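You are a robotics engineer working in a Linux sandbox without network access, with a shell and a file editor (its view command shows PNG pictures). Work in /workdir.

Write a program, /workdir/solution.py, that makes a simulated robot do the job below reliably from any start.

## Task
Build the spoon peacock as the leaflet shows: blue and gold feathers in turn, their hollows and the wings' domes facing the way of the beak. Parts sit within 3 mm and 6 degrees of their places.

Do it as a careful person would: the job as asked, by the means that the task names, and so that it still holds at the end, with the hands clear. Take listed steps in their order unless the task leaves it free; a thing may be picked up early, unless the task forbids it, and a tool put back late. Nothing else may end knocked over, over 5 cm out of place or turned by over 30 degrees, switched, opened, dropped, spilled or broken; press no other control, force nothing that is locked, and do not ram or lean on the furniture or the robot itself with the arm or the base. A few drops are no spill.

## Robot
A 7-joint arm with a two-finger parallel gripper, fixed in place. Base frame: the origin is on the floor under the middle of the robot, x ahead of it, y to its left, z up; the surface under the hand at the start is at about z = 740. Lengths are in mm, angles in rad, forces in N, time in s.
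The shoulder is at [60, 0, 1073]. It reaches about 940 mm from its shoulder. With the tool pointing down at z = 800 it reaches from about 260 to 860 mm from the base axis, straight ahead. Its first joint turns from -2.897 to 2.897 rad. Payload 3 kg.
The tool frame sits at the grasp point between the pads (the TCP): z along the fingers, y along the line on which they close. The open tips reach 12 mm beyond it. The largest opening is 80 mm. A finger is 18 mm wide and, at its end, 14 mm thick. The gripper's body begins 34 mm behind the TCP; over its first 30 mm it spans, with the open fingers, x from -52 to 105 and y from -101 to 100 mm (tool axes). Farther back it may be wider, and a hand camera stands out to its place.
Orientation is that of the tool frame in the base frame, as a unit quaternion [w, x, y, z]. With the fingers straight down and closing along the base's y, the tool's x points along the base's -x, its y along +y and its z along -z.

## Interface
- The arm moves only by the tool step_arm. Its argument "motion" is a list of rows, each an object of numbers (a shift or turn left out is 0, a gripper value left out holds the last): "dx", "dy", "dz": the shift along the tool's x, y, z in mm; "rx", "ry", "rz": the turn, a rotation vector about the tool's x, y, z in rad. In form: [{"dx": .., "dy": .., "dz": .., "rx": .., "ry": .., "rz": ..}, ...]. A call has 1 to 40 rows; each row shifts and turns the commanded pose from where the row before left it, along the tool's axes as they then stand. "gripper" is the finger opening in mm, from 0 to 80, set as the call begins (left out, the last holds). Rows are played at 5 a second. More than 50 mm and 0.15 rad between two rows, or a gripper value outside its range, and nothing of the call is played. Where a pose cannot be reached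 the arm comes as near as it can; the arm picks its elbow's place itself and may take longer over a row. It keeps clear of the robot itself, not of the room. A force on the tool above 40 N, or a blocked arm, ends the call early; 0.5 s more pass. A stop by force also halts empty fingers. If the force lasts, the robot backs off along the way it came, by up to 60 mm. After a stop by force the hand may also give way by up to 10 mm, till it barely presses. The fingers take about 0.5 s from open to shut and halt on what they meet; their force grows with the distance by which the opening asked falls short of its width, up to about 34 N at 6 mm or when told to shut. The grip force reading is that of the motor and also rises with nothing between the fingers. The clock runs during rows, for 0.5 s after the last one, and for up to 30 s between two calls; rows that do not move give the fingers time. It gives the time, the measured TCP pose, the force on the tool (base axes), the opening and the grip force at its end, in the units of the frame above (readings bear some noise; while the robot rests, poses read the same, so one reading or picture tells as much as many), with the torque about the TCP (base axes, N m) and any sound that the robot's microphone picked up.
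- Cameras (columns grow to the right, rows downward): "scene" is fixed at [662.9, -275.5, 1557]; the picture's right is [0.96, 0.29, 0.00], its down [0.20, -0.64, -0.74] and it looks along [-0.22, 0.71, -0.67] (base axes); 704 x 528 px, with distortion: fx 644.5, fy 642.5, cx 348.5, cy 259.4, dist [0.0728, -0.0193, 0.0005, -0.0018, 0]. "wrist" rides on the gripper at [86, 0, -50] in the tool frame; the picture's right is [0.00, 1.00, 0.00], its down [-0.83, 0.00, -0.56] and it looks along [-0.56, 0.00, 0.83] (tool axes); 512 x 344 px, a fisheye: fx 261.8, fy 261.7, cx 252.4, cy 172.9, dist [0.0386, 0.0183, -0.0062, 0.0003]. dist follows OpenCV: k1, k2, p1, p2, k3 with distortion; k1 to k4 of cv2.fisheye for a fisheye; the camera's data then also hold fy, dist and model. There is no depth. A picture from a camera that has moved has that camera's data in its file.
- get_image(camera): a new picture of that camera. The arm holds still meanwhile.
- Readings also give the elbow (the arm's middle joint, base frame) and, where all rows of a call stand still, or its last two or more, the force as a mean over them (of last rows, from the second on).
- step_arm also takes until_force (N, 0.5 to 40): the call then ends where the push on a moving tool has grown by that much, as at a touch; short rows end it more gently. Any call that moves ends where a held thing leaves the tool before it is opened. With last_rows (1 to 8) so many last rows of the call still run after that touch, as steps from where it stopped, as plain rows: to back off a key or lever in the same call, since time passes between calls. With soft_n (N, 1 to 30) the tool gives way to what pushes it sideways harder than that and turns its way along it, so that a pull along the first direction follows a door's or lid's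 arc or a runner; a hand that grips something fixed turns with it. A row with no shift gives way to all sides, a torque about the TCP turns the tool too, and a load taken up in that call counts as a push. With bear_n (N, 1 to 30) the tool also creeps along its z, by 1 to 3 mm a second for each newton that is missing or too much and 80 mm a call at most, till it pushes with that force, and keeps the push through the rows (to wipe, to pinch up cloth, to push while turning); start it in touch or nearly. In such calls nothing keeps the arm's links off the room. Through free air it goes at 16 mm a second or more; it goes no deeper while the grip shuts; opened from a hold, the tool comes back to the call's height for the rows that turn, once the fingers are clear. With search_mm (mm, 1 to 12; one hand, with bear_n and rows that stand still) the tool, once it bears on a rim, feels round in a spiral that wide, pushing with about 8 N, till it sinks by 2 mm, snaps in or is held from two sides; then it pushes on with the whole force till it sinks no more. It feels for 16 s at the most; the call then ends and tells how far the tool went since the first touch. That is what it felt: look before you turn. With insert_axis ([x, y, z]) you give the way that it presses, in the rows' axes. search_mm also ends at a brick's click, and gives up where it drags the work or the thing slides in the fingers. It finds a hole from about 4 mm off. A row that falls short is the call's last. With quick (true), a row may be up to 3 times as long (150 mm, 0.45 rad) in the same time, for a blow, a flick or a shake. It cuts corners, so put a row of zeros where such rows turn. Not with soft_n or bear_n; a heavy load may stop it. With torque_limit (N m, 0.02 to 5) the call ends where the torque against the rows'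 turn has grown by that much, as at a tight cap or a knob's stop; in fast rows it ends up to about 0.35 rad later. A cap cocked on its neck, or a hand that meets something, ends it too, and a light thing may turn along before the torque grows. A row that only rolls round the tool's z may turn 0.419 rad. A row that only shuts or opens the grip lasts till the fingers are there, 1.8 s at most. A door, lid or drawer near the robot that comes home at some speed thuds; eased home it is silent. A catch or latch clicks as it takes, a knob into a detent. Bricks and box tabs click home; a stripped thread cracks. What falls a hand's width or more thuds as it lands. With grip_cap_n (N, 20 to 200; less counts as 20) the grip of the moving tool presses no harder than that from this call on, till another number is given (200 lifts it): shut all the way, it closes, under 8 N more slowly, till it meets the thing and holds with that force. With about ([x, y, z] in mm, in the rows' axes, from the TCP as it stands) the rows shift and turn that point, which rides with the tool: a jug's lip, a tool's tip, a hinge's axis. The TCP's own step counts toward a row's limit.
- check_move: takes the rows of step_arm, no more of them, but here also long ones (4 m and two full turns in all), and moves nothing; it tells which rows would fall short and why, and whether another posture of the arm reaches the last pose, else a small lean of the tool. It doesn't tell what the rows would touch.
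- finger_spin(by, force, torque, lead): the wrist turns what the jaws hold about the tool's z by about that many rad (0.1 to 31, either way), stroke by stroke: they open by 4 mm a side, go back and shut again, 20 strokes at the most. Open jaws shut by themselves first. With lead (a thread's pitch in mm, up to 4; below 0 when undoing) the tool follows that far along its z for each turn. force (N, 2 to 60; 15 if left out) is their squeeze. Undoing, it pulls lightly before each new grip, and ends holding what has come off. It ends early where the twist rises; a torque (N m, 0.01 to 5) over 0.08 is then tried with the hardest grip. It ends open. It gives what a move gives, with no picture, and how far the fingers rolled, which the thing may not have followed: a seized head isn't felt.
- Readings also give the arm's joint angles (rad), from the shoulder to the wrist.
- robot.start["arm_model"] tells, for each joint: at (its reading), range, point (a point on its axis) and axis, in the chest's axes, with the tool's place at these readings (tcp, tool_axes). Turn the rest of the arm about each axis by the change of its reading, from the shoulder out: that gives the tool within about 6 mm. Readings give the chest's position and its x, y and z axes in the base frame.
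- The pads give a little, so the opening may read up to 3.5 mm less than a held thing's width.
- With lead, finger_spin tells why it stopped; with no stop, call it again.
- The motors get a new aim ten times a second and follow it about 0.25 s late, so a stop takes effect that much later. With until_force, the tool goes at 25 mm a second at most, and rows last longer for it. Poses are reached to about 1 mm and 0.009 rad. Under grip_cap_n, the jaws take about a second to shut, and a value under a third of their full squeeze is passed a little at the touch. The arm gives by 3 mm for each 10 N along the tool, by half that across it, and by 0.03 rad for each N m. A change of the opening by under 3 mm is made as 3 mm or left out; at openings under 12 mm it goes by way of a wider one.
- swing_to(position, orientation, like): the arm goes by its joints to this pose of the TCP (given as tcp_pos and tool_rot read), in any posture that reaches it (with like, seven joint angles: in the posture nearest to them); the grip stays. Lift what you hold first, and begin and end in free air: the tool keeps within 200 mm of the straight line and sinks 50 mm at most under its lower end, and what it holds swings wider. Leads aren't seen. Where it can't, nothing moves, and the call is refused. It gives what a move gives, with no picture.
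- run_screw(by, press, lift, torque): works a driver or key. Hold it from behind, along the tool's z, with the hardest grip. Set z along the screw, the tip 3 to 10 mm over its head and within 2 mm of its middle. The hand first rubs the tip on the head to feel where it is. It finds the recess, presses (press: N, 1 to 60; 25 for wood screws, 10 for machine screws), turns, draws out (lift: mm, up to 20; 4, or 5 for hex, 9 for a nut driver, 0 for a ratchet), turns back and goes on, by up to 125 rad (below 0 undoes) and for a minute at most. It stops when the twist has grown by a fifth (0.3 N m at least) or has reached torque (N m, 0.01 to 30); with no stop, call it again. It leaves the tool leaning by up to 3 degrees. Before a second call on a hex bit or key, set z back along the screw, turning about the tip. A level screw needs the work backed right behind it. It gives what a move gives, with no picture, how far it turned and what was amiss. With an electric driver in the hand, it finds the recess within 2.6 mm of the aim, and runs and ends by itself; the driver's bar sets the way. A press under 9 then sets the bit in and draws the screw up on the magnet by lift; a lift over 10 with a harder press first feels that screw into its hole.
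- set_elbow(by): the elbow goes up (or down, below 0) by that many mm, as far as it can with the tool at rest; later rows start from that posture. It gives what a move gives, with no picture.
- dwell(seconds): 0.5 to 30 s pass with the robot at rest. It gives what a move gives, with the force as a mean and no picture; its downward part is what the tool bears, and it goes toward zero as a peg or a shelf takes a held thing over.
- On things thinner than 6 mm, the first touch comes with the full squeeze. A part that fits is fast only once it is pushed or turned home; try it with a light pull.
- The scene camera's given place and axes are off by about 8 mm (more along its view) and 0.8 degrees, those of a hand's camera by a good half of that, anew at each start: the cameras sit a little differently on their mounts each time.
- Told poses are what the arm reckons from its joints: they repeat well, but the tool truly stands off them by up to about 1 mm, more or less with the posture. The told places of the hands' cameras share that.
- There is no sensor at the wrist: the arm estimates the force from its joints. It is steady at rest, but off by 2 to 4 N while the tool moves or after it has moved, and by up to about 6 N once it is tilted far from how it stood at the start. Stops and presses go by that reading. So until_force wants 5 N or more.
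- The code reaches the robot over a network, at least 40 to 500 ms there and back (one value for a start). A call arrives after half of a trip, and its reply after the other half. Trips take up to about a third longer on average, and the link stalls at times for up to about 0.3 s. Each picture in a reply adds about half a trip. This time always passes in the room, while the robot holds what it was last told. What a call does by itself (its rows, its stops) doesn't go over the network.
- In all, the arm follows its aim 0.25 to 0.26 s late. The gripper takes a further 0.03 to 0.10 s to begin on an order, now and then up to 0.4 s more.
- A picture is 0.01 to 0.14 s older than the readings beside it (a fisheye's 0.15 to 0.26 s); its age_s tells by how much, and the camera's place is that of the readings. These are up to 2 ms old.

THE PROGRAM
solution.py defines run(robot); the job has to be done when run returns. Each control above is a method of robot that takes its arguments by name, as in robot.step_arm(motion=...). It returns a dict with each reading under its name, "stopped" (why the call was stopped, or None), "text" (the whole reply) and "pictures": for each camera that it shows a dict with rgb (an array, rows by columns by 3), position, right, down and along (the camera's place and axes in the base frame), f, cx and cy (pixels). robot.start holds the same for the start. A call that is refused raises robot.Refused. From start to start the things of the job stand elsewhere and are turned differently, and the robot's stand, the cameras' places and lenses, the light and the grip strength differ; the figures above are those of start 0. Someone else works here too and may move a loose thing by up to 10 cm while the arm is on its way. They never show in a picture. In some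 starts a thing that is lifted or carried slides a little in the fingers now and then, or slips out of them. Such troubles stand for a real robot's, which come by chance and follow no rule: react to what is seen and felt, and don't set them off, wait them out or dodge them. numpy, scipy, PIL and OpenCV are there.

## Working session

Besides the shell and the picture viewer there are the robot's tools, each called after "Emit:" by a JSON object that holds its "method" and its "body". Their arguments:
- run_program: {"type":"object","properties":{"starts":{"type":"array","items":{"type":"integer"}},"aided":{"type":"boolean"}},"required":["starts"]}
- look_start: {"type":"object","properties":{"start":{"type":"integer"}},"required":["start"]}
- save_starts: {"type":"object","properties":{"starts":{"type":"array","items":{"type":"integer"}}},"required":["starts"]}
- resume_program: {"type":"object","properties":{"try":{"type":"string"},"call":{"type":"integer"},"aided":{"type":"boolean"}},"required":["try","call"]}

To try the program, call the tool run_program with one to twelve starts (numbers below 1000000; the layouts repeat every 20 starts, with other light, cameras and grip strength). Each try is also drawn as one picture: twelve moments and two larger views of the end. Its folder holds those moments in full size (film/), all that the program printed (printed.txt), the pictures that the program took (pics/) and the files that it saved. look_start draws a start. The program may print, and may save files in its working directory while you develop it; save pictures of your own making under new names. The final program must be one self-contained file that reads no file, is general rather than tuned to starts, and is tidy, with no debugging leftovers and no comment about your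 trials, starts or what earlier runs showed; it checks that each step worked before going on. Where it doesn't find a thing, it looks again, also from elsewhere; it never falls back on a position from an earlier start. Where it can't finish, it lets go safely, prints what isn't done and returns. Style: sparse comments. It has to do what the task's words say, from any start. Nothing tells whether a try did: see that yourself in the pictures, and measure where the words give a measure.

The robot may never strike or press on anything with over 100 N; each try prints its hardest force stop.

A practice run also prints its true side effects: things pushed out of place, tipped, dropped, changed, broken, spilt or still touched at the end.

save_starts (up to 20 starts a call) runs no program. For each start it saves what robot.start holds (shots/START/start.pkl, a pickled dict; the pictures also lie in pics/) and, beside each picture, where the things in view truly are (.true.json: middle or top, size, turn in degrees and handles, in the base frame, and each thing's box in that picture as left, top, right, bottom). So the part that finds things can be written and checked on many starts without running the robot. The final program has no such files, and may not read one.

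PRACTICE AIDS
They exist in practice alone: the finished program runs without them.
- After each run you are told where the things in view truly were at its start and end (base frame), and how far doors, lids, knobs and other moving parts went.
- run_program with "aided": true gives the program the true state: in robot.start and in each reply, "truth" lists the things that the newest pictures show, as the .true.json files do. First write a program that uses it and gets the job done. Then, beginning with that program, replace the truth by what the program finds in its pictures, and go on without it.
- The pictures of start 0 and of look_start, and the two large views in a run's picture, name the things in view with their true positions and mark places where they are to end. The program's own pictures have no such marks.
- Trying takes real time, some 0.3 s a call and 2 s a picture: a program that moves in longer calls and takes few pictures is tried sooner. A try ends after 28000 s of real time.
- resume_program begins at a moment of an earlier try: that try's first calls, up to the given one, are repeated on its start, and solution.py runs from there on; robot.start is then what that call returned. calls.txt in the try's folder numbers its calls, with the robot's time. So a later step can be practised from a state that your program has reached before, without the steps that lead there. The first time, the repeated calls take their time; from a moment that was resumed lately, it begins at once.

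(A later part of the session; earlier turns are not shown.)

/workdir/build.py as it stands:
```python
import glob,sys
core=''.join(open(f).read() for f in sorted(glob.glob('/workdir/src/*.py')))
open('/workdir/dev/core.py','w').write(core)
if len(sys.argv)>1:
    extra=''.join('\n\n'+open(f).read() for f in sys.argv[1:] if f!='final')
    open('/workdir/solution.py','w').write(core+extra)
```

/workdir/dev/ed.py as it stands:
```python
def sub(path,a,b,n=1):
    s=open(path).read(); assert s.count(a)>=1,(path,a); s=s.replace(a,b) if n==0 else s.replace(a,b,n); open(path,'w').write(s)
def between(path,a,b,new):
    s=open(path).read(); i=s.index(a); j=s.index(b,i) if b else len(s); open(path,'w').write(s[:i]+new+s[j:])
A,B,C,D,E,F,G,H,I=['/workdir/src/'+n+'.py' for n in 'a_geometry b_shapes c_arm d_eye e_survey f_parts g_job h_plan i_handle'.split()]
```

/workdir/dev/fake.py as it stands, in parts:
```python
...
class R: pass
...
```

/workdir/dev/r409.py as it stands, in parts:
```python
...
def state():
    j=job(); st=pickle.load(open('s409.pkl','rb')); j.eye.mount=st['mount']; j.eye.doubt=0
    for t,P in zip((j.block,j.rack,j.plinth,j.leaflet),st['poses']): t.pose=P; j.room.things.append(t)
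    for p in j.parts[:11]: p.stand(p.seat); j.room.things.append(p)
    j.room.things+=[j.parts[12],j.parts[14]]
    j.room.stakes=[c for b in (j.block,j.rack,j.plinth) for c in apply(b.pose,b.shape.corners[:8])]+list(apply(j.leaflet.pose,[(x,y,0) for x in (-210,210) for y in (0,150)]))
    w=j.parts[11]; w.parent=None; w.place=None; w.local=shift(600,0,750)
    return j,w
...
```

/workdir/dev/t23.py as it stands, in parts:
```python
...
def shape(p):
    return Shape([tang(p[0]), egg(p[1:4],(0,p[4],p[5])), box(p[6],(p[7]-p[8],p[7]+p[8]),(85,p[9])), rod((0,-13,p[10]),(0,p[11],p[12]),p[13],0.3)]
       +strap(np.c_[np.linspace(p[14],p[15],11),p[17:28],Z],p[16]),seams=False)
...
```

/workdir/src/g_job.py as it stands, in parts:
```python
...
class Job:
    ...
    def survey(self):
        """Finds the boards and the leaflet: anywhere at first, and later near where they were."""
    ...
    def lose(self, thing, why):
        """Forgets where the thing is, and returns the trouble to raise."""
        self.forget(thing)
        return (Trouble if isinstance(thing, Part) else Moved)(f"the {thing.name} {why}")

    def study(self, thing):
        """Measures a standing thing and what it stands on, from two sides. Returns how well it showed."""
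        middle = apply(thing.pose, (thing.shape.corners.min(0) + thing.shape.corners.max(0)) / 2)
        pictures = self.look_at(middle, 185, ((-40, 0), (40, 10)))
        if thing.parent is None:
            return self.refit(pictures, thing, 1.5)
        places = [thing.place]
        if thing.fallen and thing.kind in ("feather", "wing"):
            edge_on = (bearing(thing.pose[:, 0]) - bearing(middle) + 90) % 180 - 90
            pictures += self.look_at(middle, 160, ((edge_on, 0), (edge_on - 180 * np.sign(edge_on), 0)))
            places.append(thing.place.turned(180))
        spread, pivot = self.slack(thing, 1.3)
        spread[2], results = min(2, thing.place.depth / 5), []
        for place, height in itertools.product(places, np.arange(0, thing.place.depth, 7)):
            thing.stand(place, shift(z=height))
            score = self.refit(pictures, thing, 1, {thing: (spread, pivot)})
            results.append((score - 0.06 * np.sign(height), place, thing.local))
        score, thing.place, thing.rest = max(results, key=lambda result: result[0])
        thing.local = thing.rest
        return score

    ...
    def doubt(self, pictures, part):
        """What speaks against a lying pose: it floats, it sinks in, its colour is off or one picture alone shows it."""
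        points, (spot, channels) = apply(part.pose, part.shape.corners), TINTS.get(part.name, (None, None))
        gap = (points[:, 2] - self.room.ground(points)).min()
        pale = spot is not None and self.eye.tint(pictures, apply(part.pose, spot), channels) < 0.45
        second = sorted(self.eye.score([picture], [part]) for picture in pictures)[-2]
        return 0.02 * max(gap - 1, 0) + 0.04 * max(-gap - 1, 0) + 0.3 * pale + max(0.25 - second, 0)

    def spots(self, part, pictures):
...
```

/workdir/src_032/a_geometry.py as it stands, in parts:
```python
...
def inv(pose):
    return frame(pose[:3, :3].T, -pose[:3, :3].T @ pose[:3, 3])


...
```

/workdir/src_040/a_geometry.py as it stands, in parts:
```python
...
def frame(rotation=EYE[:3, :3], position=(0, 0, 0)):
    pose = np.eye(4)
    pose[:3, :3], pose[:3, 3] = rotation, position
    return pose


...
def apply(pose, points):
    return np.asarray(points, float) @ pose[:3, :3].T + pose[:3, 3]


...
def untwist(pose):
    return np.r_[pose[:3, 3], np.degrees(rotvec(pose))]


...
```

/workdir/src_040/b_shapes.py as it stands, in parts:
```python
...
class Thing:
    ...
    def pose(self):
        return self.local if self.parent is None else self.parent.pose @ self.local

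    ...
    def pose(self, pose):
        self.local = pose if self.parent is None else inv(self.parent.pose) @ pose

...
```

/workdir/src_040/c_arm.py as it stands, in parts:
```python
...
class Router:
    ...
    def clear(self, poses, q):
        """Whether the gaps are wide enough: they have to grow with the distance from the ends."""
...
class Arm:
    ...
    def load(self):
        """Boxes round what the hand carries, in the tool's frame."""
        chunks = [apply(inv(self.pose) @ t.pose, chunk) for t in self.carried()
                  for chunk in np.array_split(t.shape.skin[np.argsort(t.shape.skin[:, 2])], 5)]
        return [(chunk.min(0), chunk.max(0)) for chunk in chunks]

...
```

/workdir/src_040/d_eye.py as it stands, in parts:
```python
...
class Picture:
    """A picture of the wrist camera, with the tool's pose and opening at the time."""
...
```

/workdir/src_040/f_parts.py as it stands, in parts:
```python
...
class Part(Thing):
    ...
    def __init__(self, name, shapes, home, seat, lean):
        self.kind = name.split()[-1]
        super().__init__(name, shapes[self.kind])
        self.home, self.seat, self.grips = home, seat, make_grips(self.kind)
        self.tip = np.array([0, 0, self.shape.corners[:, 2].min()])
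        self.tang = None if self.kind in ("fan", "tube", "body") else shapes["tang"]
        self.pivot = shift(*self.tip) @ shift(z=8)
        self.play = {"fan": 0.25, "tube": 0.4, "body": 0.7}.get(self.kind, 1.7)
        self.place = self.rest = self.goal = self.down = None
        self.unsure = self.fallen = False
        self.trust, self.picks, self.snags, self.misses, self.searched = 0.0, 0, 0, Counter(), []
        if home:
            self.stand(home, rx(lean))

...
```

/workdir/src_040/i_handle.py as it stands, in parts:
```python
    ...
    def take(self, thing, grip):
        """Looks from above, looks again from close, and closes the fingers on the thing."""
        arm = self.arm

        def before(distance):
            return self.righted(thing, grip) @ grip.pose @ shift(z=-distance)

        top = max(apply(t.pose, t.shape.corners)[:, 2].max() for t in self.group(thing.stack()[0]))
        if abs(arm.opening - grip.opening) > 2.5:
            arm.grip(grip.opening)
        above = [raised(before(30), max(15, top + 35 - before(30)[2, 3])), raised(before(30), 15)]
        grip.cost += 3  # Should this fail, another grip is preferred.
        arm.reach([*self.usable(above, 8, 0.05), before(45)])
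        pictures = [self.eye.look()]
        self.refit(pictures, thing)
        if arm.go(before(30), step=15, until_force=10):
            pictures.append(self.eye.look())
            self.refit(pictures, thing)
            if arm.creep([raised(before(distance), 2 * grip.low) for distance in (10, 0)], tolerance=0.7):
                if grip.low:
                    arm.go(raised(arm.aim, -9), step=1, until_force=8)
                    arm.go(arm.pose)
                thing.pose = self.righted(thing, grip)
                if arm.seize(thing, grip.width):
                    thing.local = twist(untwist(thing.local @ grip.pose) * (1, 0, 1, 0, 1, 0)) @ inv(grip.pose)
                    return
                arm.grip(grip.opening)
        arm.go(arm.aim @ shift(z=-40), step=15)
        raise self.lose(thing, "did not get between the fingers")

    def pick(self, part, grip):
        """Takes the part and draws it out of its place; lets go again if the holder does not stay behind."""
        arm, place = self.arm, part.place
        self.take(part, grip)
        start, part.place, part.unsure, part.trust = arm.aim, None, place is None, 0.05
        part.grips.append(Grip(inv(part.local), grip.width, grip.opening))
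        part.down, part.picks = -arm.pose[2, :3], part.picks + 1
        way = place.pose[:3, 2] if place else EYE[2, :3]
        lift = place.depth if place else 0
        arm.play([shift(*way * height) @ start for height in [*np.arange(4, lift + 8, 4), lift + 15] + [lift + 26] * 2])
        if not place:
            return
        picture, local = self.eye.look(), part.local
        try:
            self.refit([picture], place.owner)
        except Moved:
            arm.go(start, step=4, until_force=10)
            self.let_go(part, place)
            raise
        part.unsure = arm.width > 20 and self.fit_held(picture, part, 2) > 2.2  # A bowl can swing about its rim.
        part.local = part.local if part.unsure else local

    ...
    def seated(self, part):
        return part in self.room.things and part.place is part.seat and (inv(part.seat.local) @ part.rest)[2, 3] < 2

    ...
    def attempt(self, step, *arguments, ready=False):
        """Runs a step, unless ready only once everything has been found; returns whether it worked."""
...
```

```bash
cd /workdir && cat src/e_survey.py; sed -n 1,209p src/d_eye.py; ls runs | tail -30
```

```text
# ---------------------------------------------------------------- finding things on the table

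def level(reach, angle, sag=0.0):
    """Slack of a thing that stands on the table."""
    return (reach, reach, sag, sag / 5, sag / 5, angle), EYE


class Finder:
    """Lays pictures onto a level plane and matches templates there."""

    def __init__(self, eye, centre):
        self.eye, self.centre = eye, np.array(centre[:2])

    def plane(self, pictures, height, cell, feature):
        """A feature of the log colours over the plane, as the mean of the pictures that show each place."""
        steps = np.arange(-720, 721, cell)
        x, y = np.meshgrid(self.centre[0] + steps, self.centre[1] + steps)
        grid = np.dstack([x, y, np.full(x.shape, self.eye.room.table + height)])
        middle = np.linalg.norm(grid[..., :2] - self.centre, axis=2) < 300
        total, weight = np.zeros(x.shape), np.zeros(x.shape)
        for picture in pictures:
            points = apply(inv(picture.tool @ self.eye.mount), grid)
            pixels = picture.project(points)
            colours = np.log(sample(cv2.GaussianBlur(picture.rgb, (0, 0), cell / 4), pixels) + 8)
            free = sample(self.eye.cover(picture, self.eye.room.things), pixels, cv2.INTER_NEAREST) == 0
            free &= picture.inside(pixels)
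            if (free & middle).any():
                share = free / (points ** 2).sum(2) ** 2
                total += share * feature(colours, colours[free & middle])
                weight += share
        return grid, (total / np.maximum(weight, 1e-20)).astype(np.float32)

    @staticmethod
    def match(grid, feature, templates, count, allowed=True):
        """The best places for the templates: merit, place and which template."""
        best, which = np.full(feature.shape, -np.inf), np.zeros(feature.shape, int)
        for index, template in enumerate(templates):
            answer = cv2.filter2D(feature, -1, template.astype(np.float32))
            which[answer > best], best = index, np.maximum(best, answer)
        best = np.where(allowed, best, -np.inf)
        for _ in range(count):
            at = np.unravel_index(best.argmax(), best.shape)
            yield best[at], grid[at], which[at]
            best[np.linalg.norm(grid - grid[at], axis=2) < 50] = -np.inf

    def boards(self, pictures, thing, centre, reach):
        """Likely poses of a wooden board within reach of the centre, by its warm colour."""
        def warmth(colours, usual):
            return np.clip((colours @ (1, 0, -1) - np.quantile(usual @ (1, 0, -1), 0.3)) / 0.3 - 0.6, 0, 1)

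        width, depth, height = thing.shape.corners[:8].max(0)
        x, y = np.abs(np.meshgrid(*[np.arange(-190, 191, 5)] * 2))
        inside = (x < width) & (y < depth)
        ring = (x < width + 30) & (y < depth + 30) & ~inside
        template, middle = inside / inside.sum() - 0.6 * ring / ring.sum(), (len(inside) - 1) / 2
        turned = (cv2.warpAffine(template, cv2.getRotationMatrix2D((middle, middle), -yaw, 1), template.shape)
                  for yaw in range(0, 180, 3))
        grid, feature = self.plane(pictures, height, 5, warmth)
        found = self.match(grid, feature, turned, 2, np.linalg.norm(grid[..., :2] - centre, axis=2) < reach)
        return [(merit, shift(*place[:2], self.eye.room.table) @ rz(3 * index + angle))
                for merit, place, index in found for angle in range(0, 360, 90 if width - depth < 10 else 180)]

    def sheet(self, pictures):
        """The likeliest pose of the leaflet: white on its face, and not white beside it."""
        x, y = np.reshape(np.meshgrid((-245, -195, -100, 0, 100, 195, 245), (-25, 12, 70, 150, 280)), (2, -1))
        probes = np.c_[x, np.where(y > 0, y / 2, y), np.maximum(y, 0) * 0.866]
        signs = np.where((abs(x) < 210) & (y > 0), 1, -1)
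        maps = []
        for picture in pictures:
            light = cv2.morphologyEx(cv2.blur(picture.rgb.min(2), (3, 3)), cv2.MORPH_CLOSE, np.ones((9, 9)))
            white = np.clip(4 * np.log((light + 1) / (1.6 * np.quantile(light, 0.4) + 1)), -1, 1).astype(np.float32)
            maps.append(cv2.GaussianBlur(white * (self.eye.cover(picture, self.eye.room.things) == 0), (0, 0), 2))
        random, elite = np.random.default_rng(0), np.array([[*1.3 * self.centre, bearing(self.centre) - 90]])
        for count, spread in ((12000, 200), (3000, 50), (1500, 20), (1000, 8), (1000, 3)):
            tries = elite[random.integers(len(elite), size=count)] + spread * random.normal(size=(count, 3)) / (1, 1, 8)
            turns = Rotation.from_euler("z", tries[:, 2:], degrees=True).as_matrix()
            points = probes @ turns.transpose(0, 2, 1) + (tries * (1, 1, 0) + (0, 0, self.eye.room.table))[:, None]
            merit = sum(sample(white, p.project(apply(inv(p.tool @ self.eye.mount), points))) @ signs
                        for p, white in zip(pictures, maps))
            elite = tries[np.argsort(-merit)[:count // 100]]
        return [(1, shift(x, y, self.eye.room.table) @ rz(yaw)) for x, y, yaw in elite[:3]]

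    @staticmethod
    def odd(colours, window):
        return colours - cv2.medianBlur((colours * 45).astype(np.uint8), window) / 45

    def specks(self, pictures):
        """Places of small golden spots on the table."""
        def gold(colours, _):
            return np.clip(self.odd(colours, 17) @ (0.7, 0.3, -1), 0, 0.5)

        radius = np.hypot(*np.mgrid[-12:13, -12:13])
        template = (radius < 2.5) / (radius < 2.5).sum() - 3 * (radius > 5) / (radius > 5).sum()
        found = list(self.match(*self.plane(pictures, 4, 2.5, gold), [template], 4))
        return [place for merit, place, _ in found if merit > 0.4 * found[0][0]]

    def oddness(self, picture, grid, cell, width):
        """For the table and each board: its height, and maps of where it shows and how odd it looks there."""
        points, window = apply(inv(picture.tool @ self.eye.mount), grid), 2 * int(width / cell) + 1
        pixels = picture.project(points)
        colours = np.log(sample(cv2.GaussianBlur(picture.rgb, (0, 0), cell / 4), pixels) + 8)
        shown = picture.inside(pixels)
        shown[shown] = ~self.eye.hidden(picture, apply(inv(picture.tool @ self.eye.mount), grid[shown] + (0, 0, 1.5)))
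        for ground in np.unique(grid[..., 2]):
            free = cv2.erode((shown & (grid[..., 2] == ground)).astype(np.float32), np.ones((5, 5)))
            blurred = [cv2.blur(layer, (window, window)) for layer in (colours * free[..., None], free + 1e-6)]
            odd = self.odd(np.where(free[..., None], colours, blurred[0] / blurred[1][..., None]), window)
            odd = np.hypot(odd.mean(2) / 0.35, (odd[..., 0] - odd[..., 2]) / 0.25).clip(0, 1) ** 2
            yield ground, (np.dstack([free, free * odd]) * 1e5 / (points ** 2).sum(2, keepdims=True)).astype(np.float32)

    def strays(self, pictures, thing, rests, spot, reach, cell):
        """Likely poses of a small thing that lies within reach of the spot, in one of its resting poses."""
        steps = np.arange(-reach - 90, reach + 90, cell)
        grid = np.dstack(np.meshgrid(spot[0] + steps, spot[1] + steps, [0.0]))
        grid[..., 2] = self.eye.room.ground(grid)
        width = 100 if thing.name in ("fan", "body") else 55
        maps = [((p.tool @ self.eye.mount)[:3, 3], *layer) for p in pictures for layer in self.oddness(p, grid, cell, width)]
        near = (np.abs(grid - spot)[..., :2].max(2) < reach) & (np.hypot(grid[..., 0], grid[..., 1]) > 230)
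        found, likely = [], np.clip(1.2 - self.eye.room.outside(grid) / 350, 0.1, 1) if reach > 100 else 1
        for rest in rests:
            poses, templates = zip(*(self.template(thing.shape, rz(yaw) @ rest, cell) for yaw in range(0, 360, 6)))
            for bed in np.unique(grid[near, 2]):
                plane = grid * (1, 1, 0) + (0, 0, bed + np.ptp(apply(rest, thing.shape.corners)[:, 2]) / 2)
                total = 0
                for eye, ground, layer in maps:
                    behind = eye + (plane - eye) * (eye[2] - ground) / (eye[2] - plane[0, 0, 2])
                    total += sample(layer, (behind - grid[0, 0])[..., :2] / cell)
                allowed = near & (cv2.dilate(np.uint8(grid[..., 2] == bed), np.ones((int(30 / cell),) * 2)) > 0)
                matches = self.match(plane, likely * total[..., 1] / (total[..., 0] + 0.01), templates, reach // 25, allowed)
                found += [(merit, shift(*place) @ poses[index]) for merit, place, index in matches]
        return sorted(found, key=lambda item: -item[0])

    @staticmethod
    def template(shape, pose, cell):
        """The pose about its middle, and how it looks from above: a core with a halo."""
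        points, half = apply(pose, shape.points), int(85 / cell)
        middle = (points.min(0) + points.max(0)) / 2
        mask = np.zeros((2 * half + 1,) * 2, np.uint8)
        for index in range(len(shape.faces)):
            corners = ((points - middle)[shape.owner == index, :2] / cell + half) * 8
            cv2.fillConvexPoly(mask, cv2.convexHull(corners.astype(np.int32)), 255, cv2.LINE_AA, 3)
        core = cv2.GaussianBlur(mask / 255, (0, 0), 0.7) ** 2
        halo = cv2.GaussianBlur(mask / 255, (0, 0), 9 / cell) * (cv2.dilate(mask, np.ones((5, 5))) == 0)
        return shift(*-middle) @ pose, core / core.sum() - halo / halo.sum()


# ---------------------------------------------------------------- eye

DIRECTIONS = 8


def edge_kernels():
    v, u = np.mgrid[-4:5, -4:5]
    for angle in np.arange(DIRECTIONS) * np.pi / DIRECTIONS:
        across, along = u * np.cos(angle) + v * np.sin(angle), v * np.cos(angle) - u * np.sin(angle)
        kernel = across * np.exp(-across ** 2 / 1.3 - along ** 2 / 6)
        yield (kernel / (kernel * across).sum()).astype(np.float32)


def sample(image, pixels, method=cv2.INTER_LINEAR):
    grid = pixels.reshape(len(pixels), -1, 2).astype(np.float32)
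    return cv2.remap(image, grid, None, method).reshape(pixels.shape[:-1] + image.shape[2:])


class Picture:
    """A picture of the wrist camera, with the tool's pose and opening at the time."""

    def __init__(self, data, tool, opening):
        self.lens, self.tool, self.opening = data, tool, opening
        self.rgb = data["rgb"].astype(np.float32)
        self.size = np.array(self.rgb.shape[1::-1])
        smooth = cv2.GaussianBlur(self.rgb, (0, 0), 0.6)
        self.gradient = cv2.Sobel(smooth, -1, 1, 0) / 8, cv2.Sobel(smooth, -1, 0, 1) / 8
        power = np.array([cv2.transform(cv2.filter2D(self.rgb, -1, k) ** 2, np.ones((1, 3))) for k in edge_kernels()])
        self.noise = np.sqrt(np.quantile(power[:, ::4, ::4], 0.35))
        crosswise = np.roll(power, DIRECTIONS // 2, 0)
        peak = np.array([cv2.dilate(layer, np.ones((3, 3))) for layer in power])
        self.edgeness = power / (peak + crosswise + (3 * self.noise + 1) ** 2)

    def project(self, points):
        """Pixels of points in the camera's frame."""
        lens, radius = self.lens, np.hypot(points[..., 0], points[..., 1]) + 1e-9
        theta = np.minimum(np.arctan2(radius, points[..., 2]), 1.5)
        scale = theta * np.polyval(np.r_[lens["dist"][::-1], 1], theta ** 2) / radius
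        return points[..., :2] * scale[..., None] * (lens["f"], lens["fy"]) + (lens["cx"], lens["cy"])

    def inside(self, pixels):
        return ((pixels > 5) & (pixels < self.size - 6)).all(-1)

    def snap(self, pixels, normals, reach):
        """Offset along each normal to the nearest strong edge, and how far to trust it."""
        offsets = np.arange(-reach - 0.5, reach + 0.6, 0.5)
        tangents = normals[:, ::-1] * (1, -1)
        grid = (pixels[:, None, None] + offsets[:, None, None] * normals[:, None, None]
                + np.array([-1.2, 0, 1.2])[:, None] * tangents[:, None, None])
        slope = sum(sample(g, grid, cv2.INTER_CUBIC).mean(2) * n[:, None, None] for g, n in zip(self.gradient, normals.T))
        slope = np.linalg.norm(slope, axis=2)
        a, b, c = slope[:, :-2], slope[:, 1:-1], slope[:, 2:]
        merit = ((b >= a) & (b > c)) * np.sqrt(b) * np.exp(-(offsets[1:-1] / reach) ** 2)
        best = np.arange(len(pixels)), merit.argmax(1)
        a, b, c = a[best], b[best], c[best]
        offset = offsets[1:-1][best[1]] + np.clip(0.25 * (a - c) / np.minimum(a - 2 * b + c, -1e-6), -0.5, 0.5)
        return offset, (merit[best] > 0) * b ** 4 / (b ** 4 + (3 * self.noise + 1) ** 4)


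class Sighting:
    """The edge points of a thing that should show in a picture."""

    def __init__(self, eye, picture, thing, spacing=2.0):
        self.picture, self.thing = picture, thing
        pose, shape = eye.seen_pose(picture, thing), thing.shape
        shown = shape.outline(inv(pose)[:3, 3])
        points = apply(pose, shape.points[shown])
        pixels = picture.project(points)
        along = picture.project(points + 0.1 * shape.tangents[shown] @ pose[:3, :3].T) - pixels
        length = 10 * np.linalg.norm(along, axis=1) * shape.lengths[shown] * picture.inside(pixels)
        count = np.diff(np.cumsum(length) // spacing, prepend=0)
        keep = np.flatnonzero(count)
        keep = keep[~eye.hidden(picture, points[keep], thing)]
        self.local, self.weights = shape.points[shown[keep]], np.minimum(count[keep], 3)
        self.normals = unit(along[keep, ::-1] * (1, -1))
        bulge = points[keep] + 0.1 * (shape.left + shape.right)[shown[keep]] @ pose[:3, :3].T
        self.outward = np.sign(((picture.project(bulge) - pixels[keep]) * self.normals).sum(1))
        self.direction = (np.arctan2(*self.normals.T[::-1]) / np.pi * DIRECTIONS).round().astype(int) % DIRECTIONS
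        self.move(pose)

    def move(self, pose):
        self.points = apply(pose, self.local)
        self.pixels = self.picture.project(self.points)

    def jacobian(self, pivot):
        """Pixel motion for each unit of a twist in the pivot frame."""
        axes = pivot[:3, :3].T
        swing = np.radians(1) * np.cross(axes, (self.points - pivot[:3, 3])[:, None])
        motion = np.concatenate([np.broadcast_to(axes, swing.shape), swing], 1)
        return (self.picture.project(self.points[:, None] + 0.01 * motion) - self.pixels[:, None]) / 0.01

    def support(self, pixels):
        u, v = np.moveaxis(np.clip(pixels + 0.5, 0, self.picture.size - 1).astype(int), -1, 0)
        return self.picture.edgeness[self.direction, v, u] @ self.weights


class Eye:
    """Fits the poses of things to the edges in pictures."""

    def __init__(self, robot, arm, room):
        self.robot, self.arm, self.room = robot, arm, room
        data = robot.start["pictures"]["wrist"]
        axes = Rotation.from_matrix(np.c_[data["right"], data["down"], data["along"]]).as_matrix()
        self.mount = inv(arm.pose) @ frame(axes, data["position"])
        self.doubt = 1.0
        self.finger = Shape([box(12, y, z) for y, z in
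                             (((0.5, 18), (-9, 15)), ((3, 24), (-17, -8)), ((8, 31), (-36, -15)))], 3, 50)

    def look(self):
        return Picture(self.robot.get_image(camera="wrist")["pictures"]["wrist"], self.arm.pose, self.arm.opening)

    def seen_pose(self, picture, thing):
        """Pose of a thing in the frame of the camera when it took the picture."""
        return inv((self.arm.pose if thing.rides(self.arm) else picture.tool) @ self.mount) @ thing.pose

    def screens(self, picture, things):
        fingers = [(self.finger, inv(self.mount) @ rz(a) @ shift(y=picture.opening / 2)) for a in (0, 180)]
        return fingers + [(t.shape, self.seen_pose(picture, t)) for t in things]

    def hidden(self, picture, points, but=None):
        hidden = np.zeros(len(points), bool)
        for shape, pose in self.screens(picture, [t for t in self.room.things if t is not but]):
            hidden |= shape.hides(apply(inv(pose), points), inv(pose)[:3, 3])
        return hidden

    def cover(self, picture, things):
        """Mask of the pixels that the things and the fingers take up."""
        mask = np.zeros(picture.rgb.shape[:2], np.uint8)
        for shape, pose in self.screens(picture, things):
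            points = apply(pose, shape.points)
            for index in range(len(shape.faces)):
                ahead = points[(shape.owner == index) & (points[:, 2] > 0)]
                if len(ahead):
                    cv2.fillConvexPoly(mask, cv2.convexHull(picture.project(ahead).round().astype(np.int32)), 1)
        return cv2.dilate(mask, np.ones((5, 5)))

    def score(self, pictures, things):
        """The share of the expected edges that the pictures show."""
        sightings = [Sighting(self, p, t) for p in pictures for t in things]
        return sum(s.support(s.pixels) for s in sightings) / (sum(s.weights.sum() for s in sightings) + 10)

    def tint(self, pictures, point, channels):
        """How strongly the pictures show a colour at the point."""
        around = np.mgrid[-1:2, -1:2].reshape(2, -1).T
        tints = [np.log(sample(p.rgb, p.project(apply(inv(p.tool @ self.mount), point)) + around) + 8) @ channels
                 for p in pictures]
        return np.quantile(tints, 0.7)

    def search(self, pictures, thing, slack, pivot=EYE):
        """Tries many poses within the slack (a twist's spread about the pivot) and takes the best."""
        sightings = [Sighting(self, p, thing, 3.0) for p in pictures]
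        total = sum(s.weights.sum() for s in sightings) + 10
        jacobians = [s.jacobian(self.seen_pose(s.picture, thing) @ pivot) * np.array(slack)[:, None] for s in sightings]
        random, elite = np.random.default_rng(0), np.zeros((1, 6))
        for count, spread in ((2500, 1.0), (1200, 0.4), (800, 0.2), (500, 0.1), (400, 0.04)):
            tries = elite[random.integers(len(elite), size=count)] + spread * random.normal(size=(count, 6))
            tries = np.vstack([elite, tries * np.sign(slack)])
            merit = sum(s.support(s.pixels + np.tensordot(tries, j, (1, 1))) for s, j in zip(sightings, jacobians))
            elite = tries[np.argsort(0.006 * (tries ** 2).sum(1) - merit / total)[:count // 60]]
        thing.local = thing.local @ pivot @ twist(elite[0] * slack) @ inv(pivot)

    def fit(self, pictures, slacks, search=True, mount_slack=0.0, reach=2.5):
        """Fits things, each within its (slack, pivot); with mount_slack also the camera's mount.

        Blur makes outlines swell or shrink. For a held thing that is fitted too, lest it be taken for distance.
        """
        things = list(slacks)
        before = [t.local @ slacks[t][1] for t in things] + [self.mount] + [p.tool @ self.mount for p in pictures]
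        if search:
            for thing in things:
                self.search(pictures, thing, *slacks[thing])
        spread = np.concatenate([slacks[t][0] for t in things] + [np.repeat([4, 0.5], 3) * mount_slack]
                                + [np.repeat([0.15, 0.06], 3)] * len(pictures) + [[0.6]])
        stiffness = 1 / np.maximum(spread, 1e-4) ** 2
        wobble = np.zeros((len(pictures), 6))
        for reach in np.geomspace(reach, 1.5, 4 if reach < 3 else 7):
            now = [t.local @ slacks[t][1] for t in things] + [self.mount]
            drift = np.concatenate([untwist(inv(a) @ b) for a, b in zip(before, now)] + list(wobble) + [[0]])
            rows, offsets, trusts = [np.zeros((0, len(spread)))], [[]], [[]]
            for (k, picture), thing in itertools.product(enumerate(pictures), things):
                s = Sighting(self, picture, thing)
                if not len(s.pixels):
                    continue
                fixed = not thing.rides(self.arm)
                s.move(twist(-wobble[k] * fixed) @ self.seen_pose(picture, thing))
                columns = np.zeros((len(s.pixels), len(before), 6, 2))
                for i, other in enumerate(things):
                    if thing.rides(other):
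                        columns[:, i] = s.jacobian(self.seen_pose(picture, other) @ slacks[other][1])
                columns[:, len(things)] = -s.jacobian(EYE)
                columns[:, len(things) + 1 + k] = columns[:, len(things)] * fixed
                offset, trust = picture.snap(s.pixels, s.normals, reach)
                columns = (columns * s.normals[:, None, None]).sum(3).reshape(len(offset), -1)
                rows.append(np.c_[columns, s.outward * (not fixed)])
                offsets.append(offset)
                trusts.append(trust * s.weights)
            rows, offsets, trusts = map(np.concatenate, (rows, offsets, trusts))
            step = np.zeros(len(spread))
            for _ in range(4):
                weighted = rows.T * trusts / (1 + ((offsets - rows @ step) / (0.5 * reach)) ** 2) ** 2
                step = np.linalg.solve(weighted @ rows + np.diag(stiffness), weighted @ offsets - stiffness * drift)
            step = step[:-1].reshape(-1, 6)
            for thing, x in zip(things, step):
                thing.local = thing.local @ slacks[thing][1] @ twist(x) @ inv(slacks[thing][1])
            self.mount = self.mount @ twist(step[len(things)])
            wobble += step[len(things) + 1:]
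        return [self.score(pictures, [t]) for t in things]
037_start406
037_start407
037_start408
037_start409
037_start410
037_start411
039_start401
039_start409
039_start412
039_start413
039_start414
039_start415
039_start416
039_start417
039_start418
039_start419
039_start429
039_start449
040_start508
040_start509
040_start510
040_start511
040_start512
040_start513
040_start514
040_start515
040_start516
040_start517
040_start518
040_start519
```

```bash
cd /workdir && PYTHONPATH=dev python - <<'E'
from ed import *
sub(G,'''    def study(self, thing):''','''    def distrust(self, part, why):
        """Loses a lying part and notes the spot, since what was taken for it there may be something else."""
        part.duds.append(apply(part.pose, part.shape.middle))
        return self.lose(part, why)

    def study(self, thing):''')
sub(G,'''        """What speaks against a lying pose: it floats, it sinks in, its colour is off or one picture alone shows it."""
''','''        """What speaks against a lying pose.

        It floats or sinks in, its colour is off, one picture alone shows it, or the hand has got nothing there before.
        """
''')
sub(G,'''        return 0.02 * max(gap - 1, 0) + 0.04 * max(-gap - 1, 0) + 0.3 * pale + max(0.25 - second, 0)
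''','''        duds = sum(np.linalg.norm(apply(part.pose, part.shape.middle) - dud) < 20 for dud in part.duds)
        return 0.02 * max(gap - 1, 0) + 0.04 * max(-gap - 1, 0) + 0.3 * pale + max(0.25 - second, 0) + 0.04 * min(duds, 3)
''')
sub(F,'''        self.trust, self.picks, self.snags, self.misses, self.searched = 0.0, 0, 0, Counter(), []
''','''        self.trust, self.picks, self.snags, self.misses = 0.0, 0, 0, Counter()
        self.searched, self.duds = [], []
''')
sub(I,'''        raise self.lose(thing, "did not get between the fingers")
''','''        lying = isinstance(thing, Part) and not thing.place
        raise (self.distrust if lying else self.lose)(thing, "did not get between the fingers")
''')
sub(I,'''        part.down, part.picks = -arm.pose[2, :3], part.picks + 1
''','''        part.down, part.picks, part.duds = -arm.pose[2, :3], part.picks + 1, []
''')
E
python build.py && cd dev && cat > t74.py <<'E'
from t72 import *
for spot,yaw in (((406,630),-149),((406,630),31)):
  for seed in range(3):
    j,part=state(spot,yaw); j.random=np.random.default_rng(seed); j.row.clear(); failures=0; t0=time.time(); tr=[]
    with contextlib.redirect_stdout(io.StringIO()):
        for k in range(12):
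            if j.seated(part): break
            held=j.arm.held; worked=j.attempt(j.advance,part,failures); failures=0 if worked else 1 if j.arm.held is not held else failures+1
            tr.append(tuple(apply(part.pose,part.shape.middle)[:2].round().astype(int).tolist()))
    print(spot,yaw,seed,j.seated(part),j.row,tr,round(time.time()-t0),flush=True)
E
OMP_NUM_THREADS=1 timeout 500 python t74.py > t74.txt 2>&1 &
cd /workdir; ls runs/040_start519/pics | sed -n 300,325p; cat dev/strip2.py; cat dev/r409.py | head -40
```

```text
555_wrist.png
557_wrist.json
557_wrist.png
567_wrist.json
567_wrist.png
569_wrist.json
569_wrist.png
571_wrist.json
571_wrist.png
580_wrist.json
580_wrist.png
582_wrist.json
582_wrist.png
584_wrist.json
584_wrist.png
595_wrist.json
595_wrist.png
597_wrist.json
597_wrist.png
599_wrist.json
599_wrist.png
import glob,os,sys,numpy as np
from PIL import Image,ImageDraw
run,t0,t1,step=sys.argv[1],float(sys.argv[2]),float(sys.argv[3]),int(sys.argv[4])
fs=sorted(glob.glob(f'/workdir/runs/{run}/pics/*_wrist.png'),key=lambda f:int(os.path.basename(f).split('_')[0]))
g=[c for c in (l.split() for l in open(f'/workdir/runs/{run}/calls.txt')) if c[-1]=='get_image']
sel=[(f,c) for f,c in zip(fs[-len(g):],g) if t0<float(c[1])<t1][::step]
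w,h,n=250,168,8
W=Image.new('RGB',(w*n,h*((len(sel)+n-1)//n)))
for i,(f,c) in enumerate(sel):
    im=Image.open(f).resize((w,h)); ImageDraw.Draw(im).text((4,4),f"{os.path.basename(f)[:4]} c{c[0]} {c[1]}",fill='yellow'); W.paste(im,(w*(i%n),h*(i//n)))
W.save('/workdir/v/a.png'); print(len(sel))
from shots import *
import json,os,glob
from PIL import Image
D='/workdir/runs/037_start409/pics/'
start=pickle.load(open('/workdir/shots/409/start.pkl','rb'))
def job():
    rb=R(); rb.start=start; return Job(rb)
j0=job(); M0=j0.eye.mount.copy()
NAMES=sorted(int(os.path.basename(f)[:3]) for f in glob.glob(D+'*_wrist.png'))
def pic(n,opening=41):
    d=json.load(open(D+f'{n:03d}_wrist.json')); d['rgb']=np.array(Image.open(D+f'{n:03d}_wrist.png').convert('RGB'))
    cam=frame(Rotation.from_matrix(np.c_[d['right'],d['down'],d['along']]).as_matrix(),d['position'])
    return Picture(d,cam@inv(M0),opening)
def state():
    j=job(); st=pickle.load(open('s409.pkl','rb')); j.eye.mount=st['mount']; j.eye.doubt=0
    for t,P in zip((j.block,j.rack,j.plinth,j.leaflet),st['poses']): t.pose=P; j.room.things.append(t)
    for p in j.parts[:11]: p.stand(p.seat); j.room.things.append(p)
    j.room.things+=[j.parts[12],j.parts[14]]
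    j.room.stakes=[c for b in (j.block,j.rack,j.plinth) for c in apply(b.pose,b.shape.corners[:8])]+list(apply(j.leaflet.pose,[(x,y,0) for x in (-210,210) for y in (0,150)]))
    w=j.parts[11]; w.parent=None; w.place=None; w.local=shift(600,0,750)
    return j,w
if __name__=='__main__':
    j=job(); it=iter(NAMES[1:]); print(NAMES[:20])
    j.sweep=lambda r:[pic(next(it),80) for _ in range(7)]
    j.look_at=lambda p,d,a:[pic(next(it),80) for _ in a]
    j.survey(); print(untwist(inv(M0)@j.eye.mount),untwist(j.plinth.pose))
    j.plinth.pose=shift(632,100,j.plinth.pose[2,3])@rz(-92)
    for p in j.parts[:11]: p.stand(p.seat)
    j.room.things.remove(j.parts[11])
    P=[pic(n,0) for n in (507,514,520,531,535)]
    print(j.eye.fit(P,{t:j.slack(t,2) for t in (j.plinth,j.block,j.rack)}),untwist(j.plinth.pose))
    pickle.dump(dict(mount=j.eye.mount,poses=[t.pose for t in (j.block,j.rack,j.plinth,j.leaflet)]),open('s409.pkl','wb'))
```

```bash
cd /workdir/dev && ls ../shots | tr '\n' ' ' | head -c 600; echo; ls ../runs/040_start519 ../runs/040_start519/pics | head -30; sed -n 140,185p ../runs/040_start519/calls.txt; cat ../runs/040_start519/printed.txt | head -20; cat shots.py | head -50
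```

```text
0 1 10 11 12 13 14 15 16 17 18 19 2 3 4 409 5 6 7 8 9 
../runs/040_start519:
calls.txt
film
film.png
pics
printed.txt
solution.py

../runs/040_start519/pics:
000_scene.json
000_scene.png
000_wrist.json
000_wrist.png
003_wrist.json
003_wrist.png
006_wrist.json
006_wrist.png
008_wrist.json
008_wrist.png
011_wrist.json
011_wrist.png
013_wrist.json
013_wrist.png
016_wrist.json
016_wrist.png
018_wrist.json
018_wrist.png
021_wrist.json
021_wrist.png
023_wrist.json
140 256.8 s step_arm
141 256.9 s get_image
142 258.6 s step_arm
143 258.8 s get_image
144 260.4 s step_arm
145 260.6 s get_image
146 262.7 s step_arm
147 264.3 s step_arm
148 264.5 s get_image
149 265.7 s step_arm
150 265.9 s get_image
151 267.3 s step_arm
152 267.5 s get_image
153 269.4 s step_arm
154 269.6 s get_image
155 271.4 s step_arm
156 271.6 s get_image
157 273.1 s step_arm
158 274.4 s step_arm
159 275.5 s step_arm
160 276.6 s step_arm
161 277.7 s step_arm
162 278.8 s step_arm
163 281.1 s step_arm
164 281.3 s get_image
165 282.9 s step_arm
166 283.1 s get_image
167 284.7 s step_arm
168 284.9 s get_image
169 286.9 s step_arm
170 288.5 s step_arm
171 288.7 s get_image
172 289.9 s step_arm
173 290.1 s get_image
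174 291.5 s step_arm
175 291.7 s get_image
176 296.6 s step_arm
177 296.8 s get_image
178 298.6 s step_arm
179 298.8 s get_image
180 300.3 s step_arm
181 301.6 s step_arm
182 303.4 s step_arm
183 303.6 s get_image
184 305.7 s step_arm
185 311.0 s step_arm
the gold feather seems to have slid in the fingers
the gold feather slipped out of the fingers
the gold feather did not go in
the gold feather did not go in
the gold feather did not go in
the gold feather slipped out of the fingers
Not in place: gold feather, gold feather, gold feather, blue feather, blue feather, blue feather, blue feather, tube, tube, body, wing, wing, neck, crest
from fake import *
import glob
class Run:
    def __init__(s,n):
        d=glob.glob(f'/workdir/runs/{n}*')[0]; f=open(d+'/shots.pkl','rb'); s.start=pickle.load(f); s.shots=[]
        while True:
            try: s.shots.append(pickle.load(f))
            except EOFError: break
        s.room,s.arm,s.eye=setup(s.start)
    def pic(s,k):
        p=s.shots[k]; P=Picture(p['data'],p['tool'],p['opening']); P.n=k; return P
    def scene(s,k):
        p=s.shots[k]; s.arm.reading=p['read']; s.eye.mount=p['mount']; s.room.things[:]=[]
        for n,P,held in p['things']:
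            t=Thing(n,S[n.split()[-1]],None,P)
            if held: t.rest_on(s.arm); s.held=t
            s.room.things.append(t)
    def get(s,n,at=None):
        at=s.arm.pose[:3,3] if at is None else at
        return min([t for t in s.room.things if n in t.name],key=lambda t:np.linalg.norm(apply(t.pose,t.shape.corners.mean(0))-at))
def crop(eye,p,things,centre,half=45,k=4,gain=1.3):
    im=draw(eye,p,things,k,gain); u,v=(p.project(apply(inv(p.tool@eye.mount),centre))*k).astype(int)
    im=cv2.copyMakeBorder(im,*[half*k*2]*4,cv2.BORDER_CONSTANT); u+=half*k*2; v+=half*k*2
    return im[v-half*k:v+half*k,u-half*k:u+half*k]
def comp(r,k,n=3):
    d=dict(r.shots[k]['data']); d['rgb']=np.max([r.shots[k+i]['data']['rgb'] for i in range(n)],axis=0); return Picture(d,r.shots[k]['tool'],r.shots[k]['opening'])
def restore(r,k):
    """Job with the things as they were believed to be at picture k."""
    rb=R(); rb.start=r.start; j=Job(rb); p=r.shots[k]; j.arm.reading=p['read']; j.arm.aim=j.arm.pose; j.eye.mount=p['mount']; j.eye.doubt=0
    pool=[j.block,j.rack,j.plinth,j.leaflet]+list(j.parts)
    for n,P,held in p['things']:
        t=next(t for t in pool if t.name==n); pool.remove(t); t.parent=None; t.local=P; j.room.things.append(t)
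        if held: t.rest_on(j.arm); j.arm.held=t
    j.room.stakes=[c for b in (j.block,j.rack,j.plinth) for c in apply(b.pose,b.shape.corners[:8])]+list(apply(j.leaflet.pose,[(x,y,0) for x in (-210,210) for y in (0,150)]))
    for t in j.parts:
        if t.parent is None and t.place is not None and t in j.room.things:
            for pl in [q.seat for q in j.parts if q.kind==t.kind]+j.perches(j.neck)+[q.home for q in j.parts if q.home]+[t.place]:
                if np.linalg.norm((pl.pose-t.pose)[:3,3])<5 and pl.pose[:3,0]@t.pose[:3,0]>0: t.place=pl; t.rest_on(pl.owner); t.rest=t.local; break
    return j
def plan_view(j,path='/workdir/v/a.png',extra=(),scale=1.0):
    """Top view of the believed world."""
    pts=[apply(t.pose,t.shape.skin) for t in j.room.things]; allp=np.vstack(pts); lo=allp.min(0)-40; hi=allp.max(0)+40
    im=np.full((int((hi[0]-lo[0])*scale),int((hi[1]-lo[1])*scale),3),255,np.uint8)
    for P,c in [(p,None) for p in pts]+[(np.atleast_2d(e),(0,0,255)) for e in extra]:
        for p in P[np.argsort(P[:,2])]:
            h=np.clip((p[2]-740)/200,0,1); cv2.circle(im,(int((hi[1]-p[1])*scale),int((hi[0]-p[0])*scale)),1,c or (int(200*(1-h)),int(150*h+40),int(255*h*.5)),-1)
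    cv2.imwrite(path,im); return im
```

Emit:
{"method": "save_starts", "body": {"starts": [519]}}

```text
shots/519: start.pkl, pics/000_scene.true.json, pics/000_wrist.true.json
```

```bash
cd /workdir/dev && cat t74.txt; cat > t75.py <<'E'
from shots import *
import json,os,glob
from PIL import Image
D='/workdir/runs/040_start519/pics/'
start=pickle.load(open('/workdir/shots/519/start.pkl','rb'))
def job():
    rb=R(); rb.start=start; return Job(rb)
j0=job(); M0=j0.eye.mount.copy()
NAMES=sorted(int(os.path.basename(f).split('_')[0]) for f in glob.glob(D+'*_wrist.png'))
def pic(n,opening=41):
    d=json.load(open(D+f'{n:03d}_wrist.json')); d['rgb']=np.array(Image.open(D+f'{n:03d}_wrist.png').convert('RGB'))
    cam=frame(Rotation.from_matrix(np.c_[d['right'],d['down'],d['along']]).as_matrix(),d['position'])
    return Picture(d,cam@inv(M0),opening)
if __name__=='__main__':
    j=job(); it=iter(NAMES[1:]); 
    j.sweep=lambda r:[pic(next(it),80) for _ in range(7)]
    j.look_at=lambda p,d,a:[pic(next(it),80) for _ in a]
    j.survey(); print(untwist(inv(M0)@j.eye.mount))
    pickle.dump(j.eye.mount,open('m519.pkl','wb'))
    print([n for n in NAMES if 120<n<260])
E
OMP_NUM_THREADS=1 python t75.py; cd ..; python dev/strip2.py 040_start519 235 345 1
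```

```text
[ 1.94 -1.86  6.03 -0.06 -0.19  0.39]
[121, 123, 125, 129, 131, 134, 136, 138, 141, 144, 147, 154, 156, 158, 160, 162, 169, 171, 173, 176, 178, 180, 183, 185, 193, 195, 198, 201, 203, 205, 207, 209, 214, 217, 219, 221, 225, 227, 229, 231, 234, 236, 238, 240, 242, 245, 249, 252]
30
```

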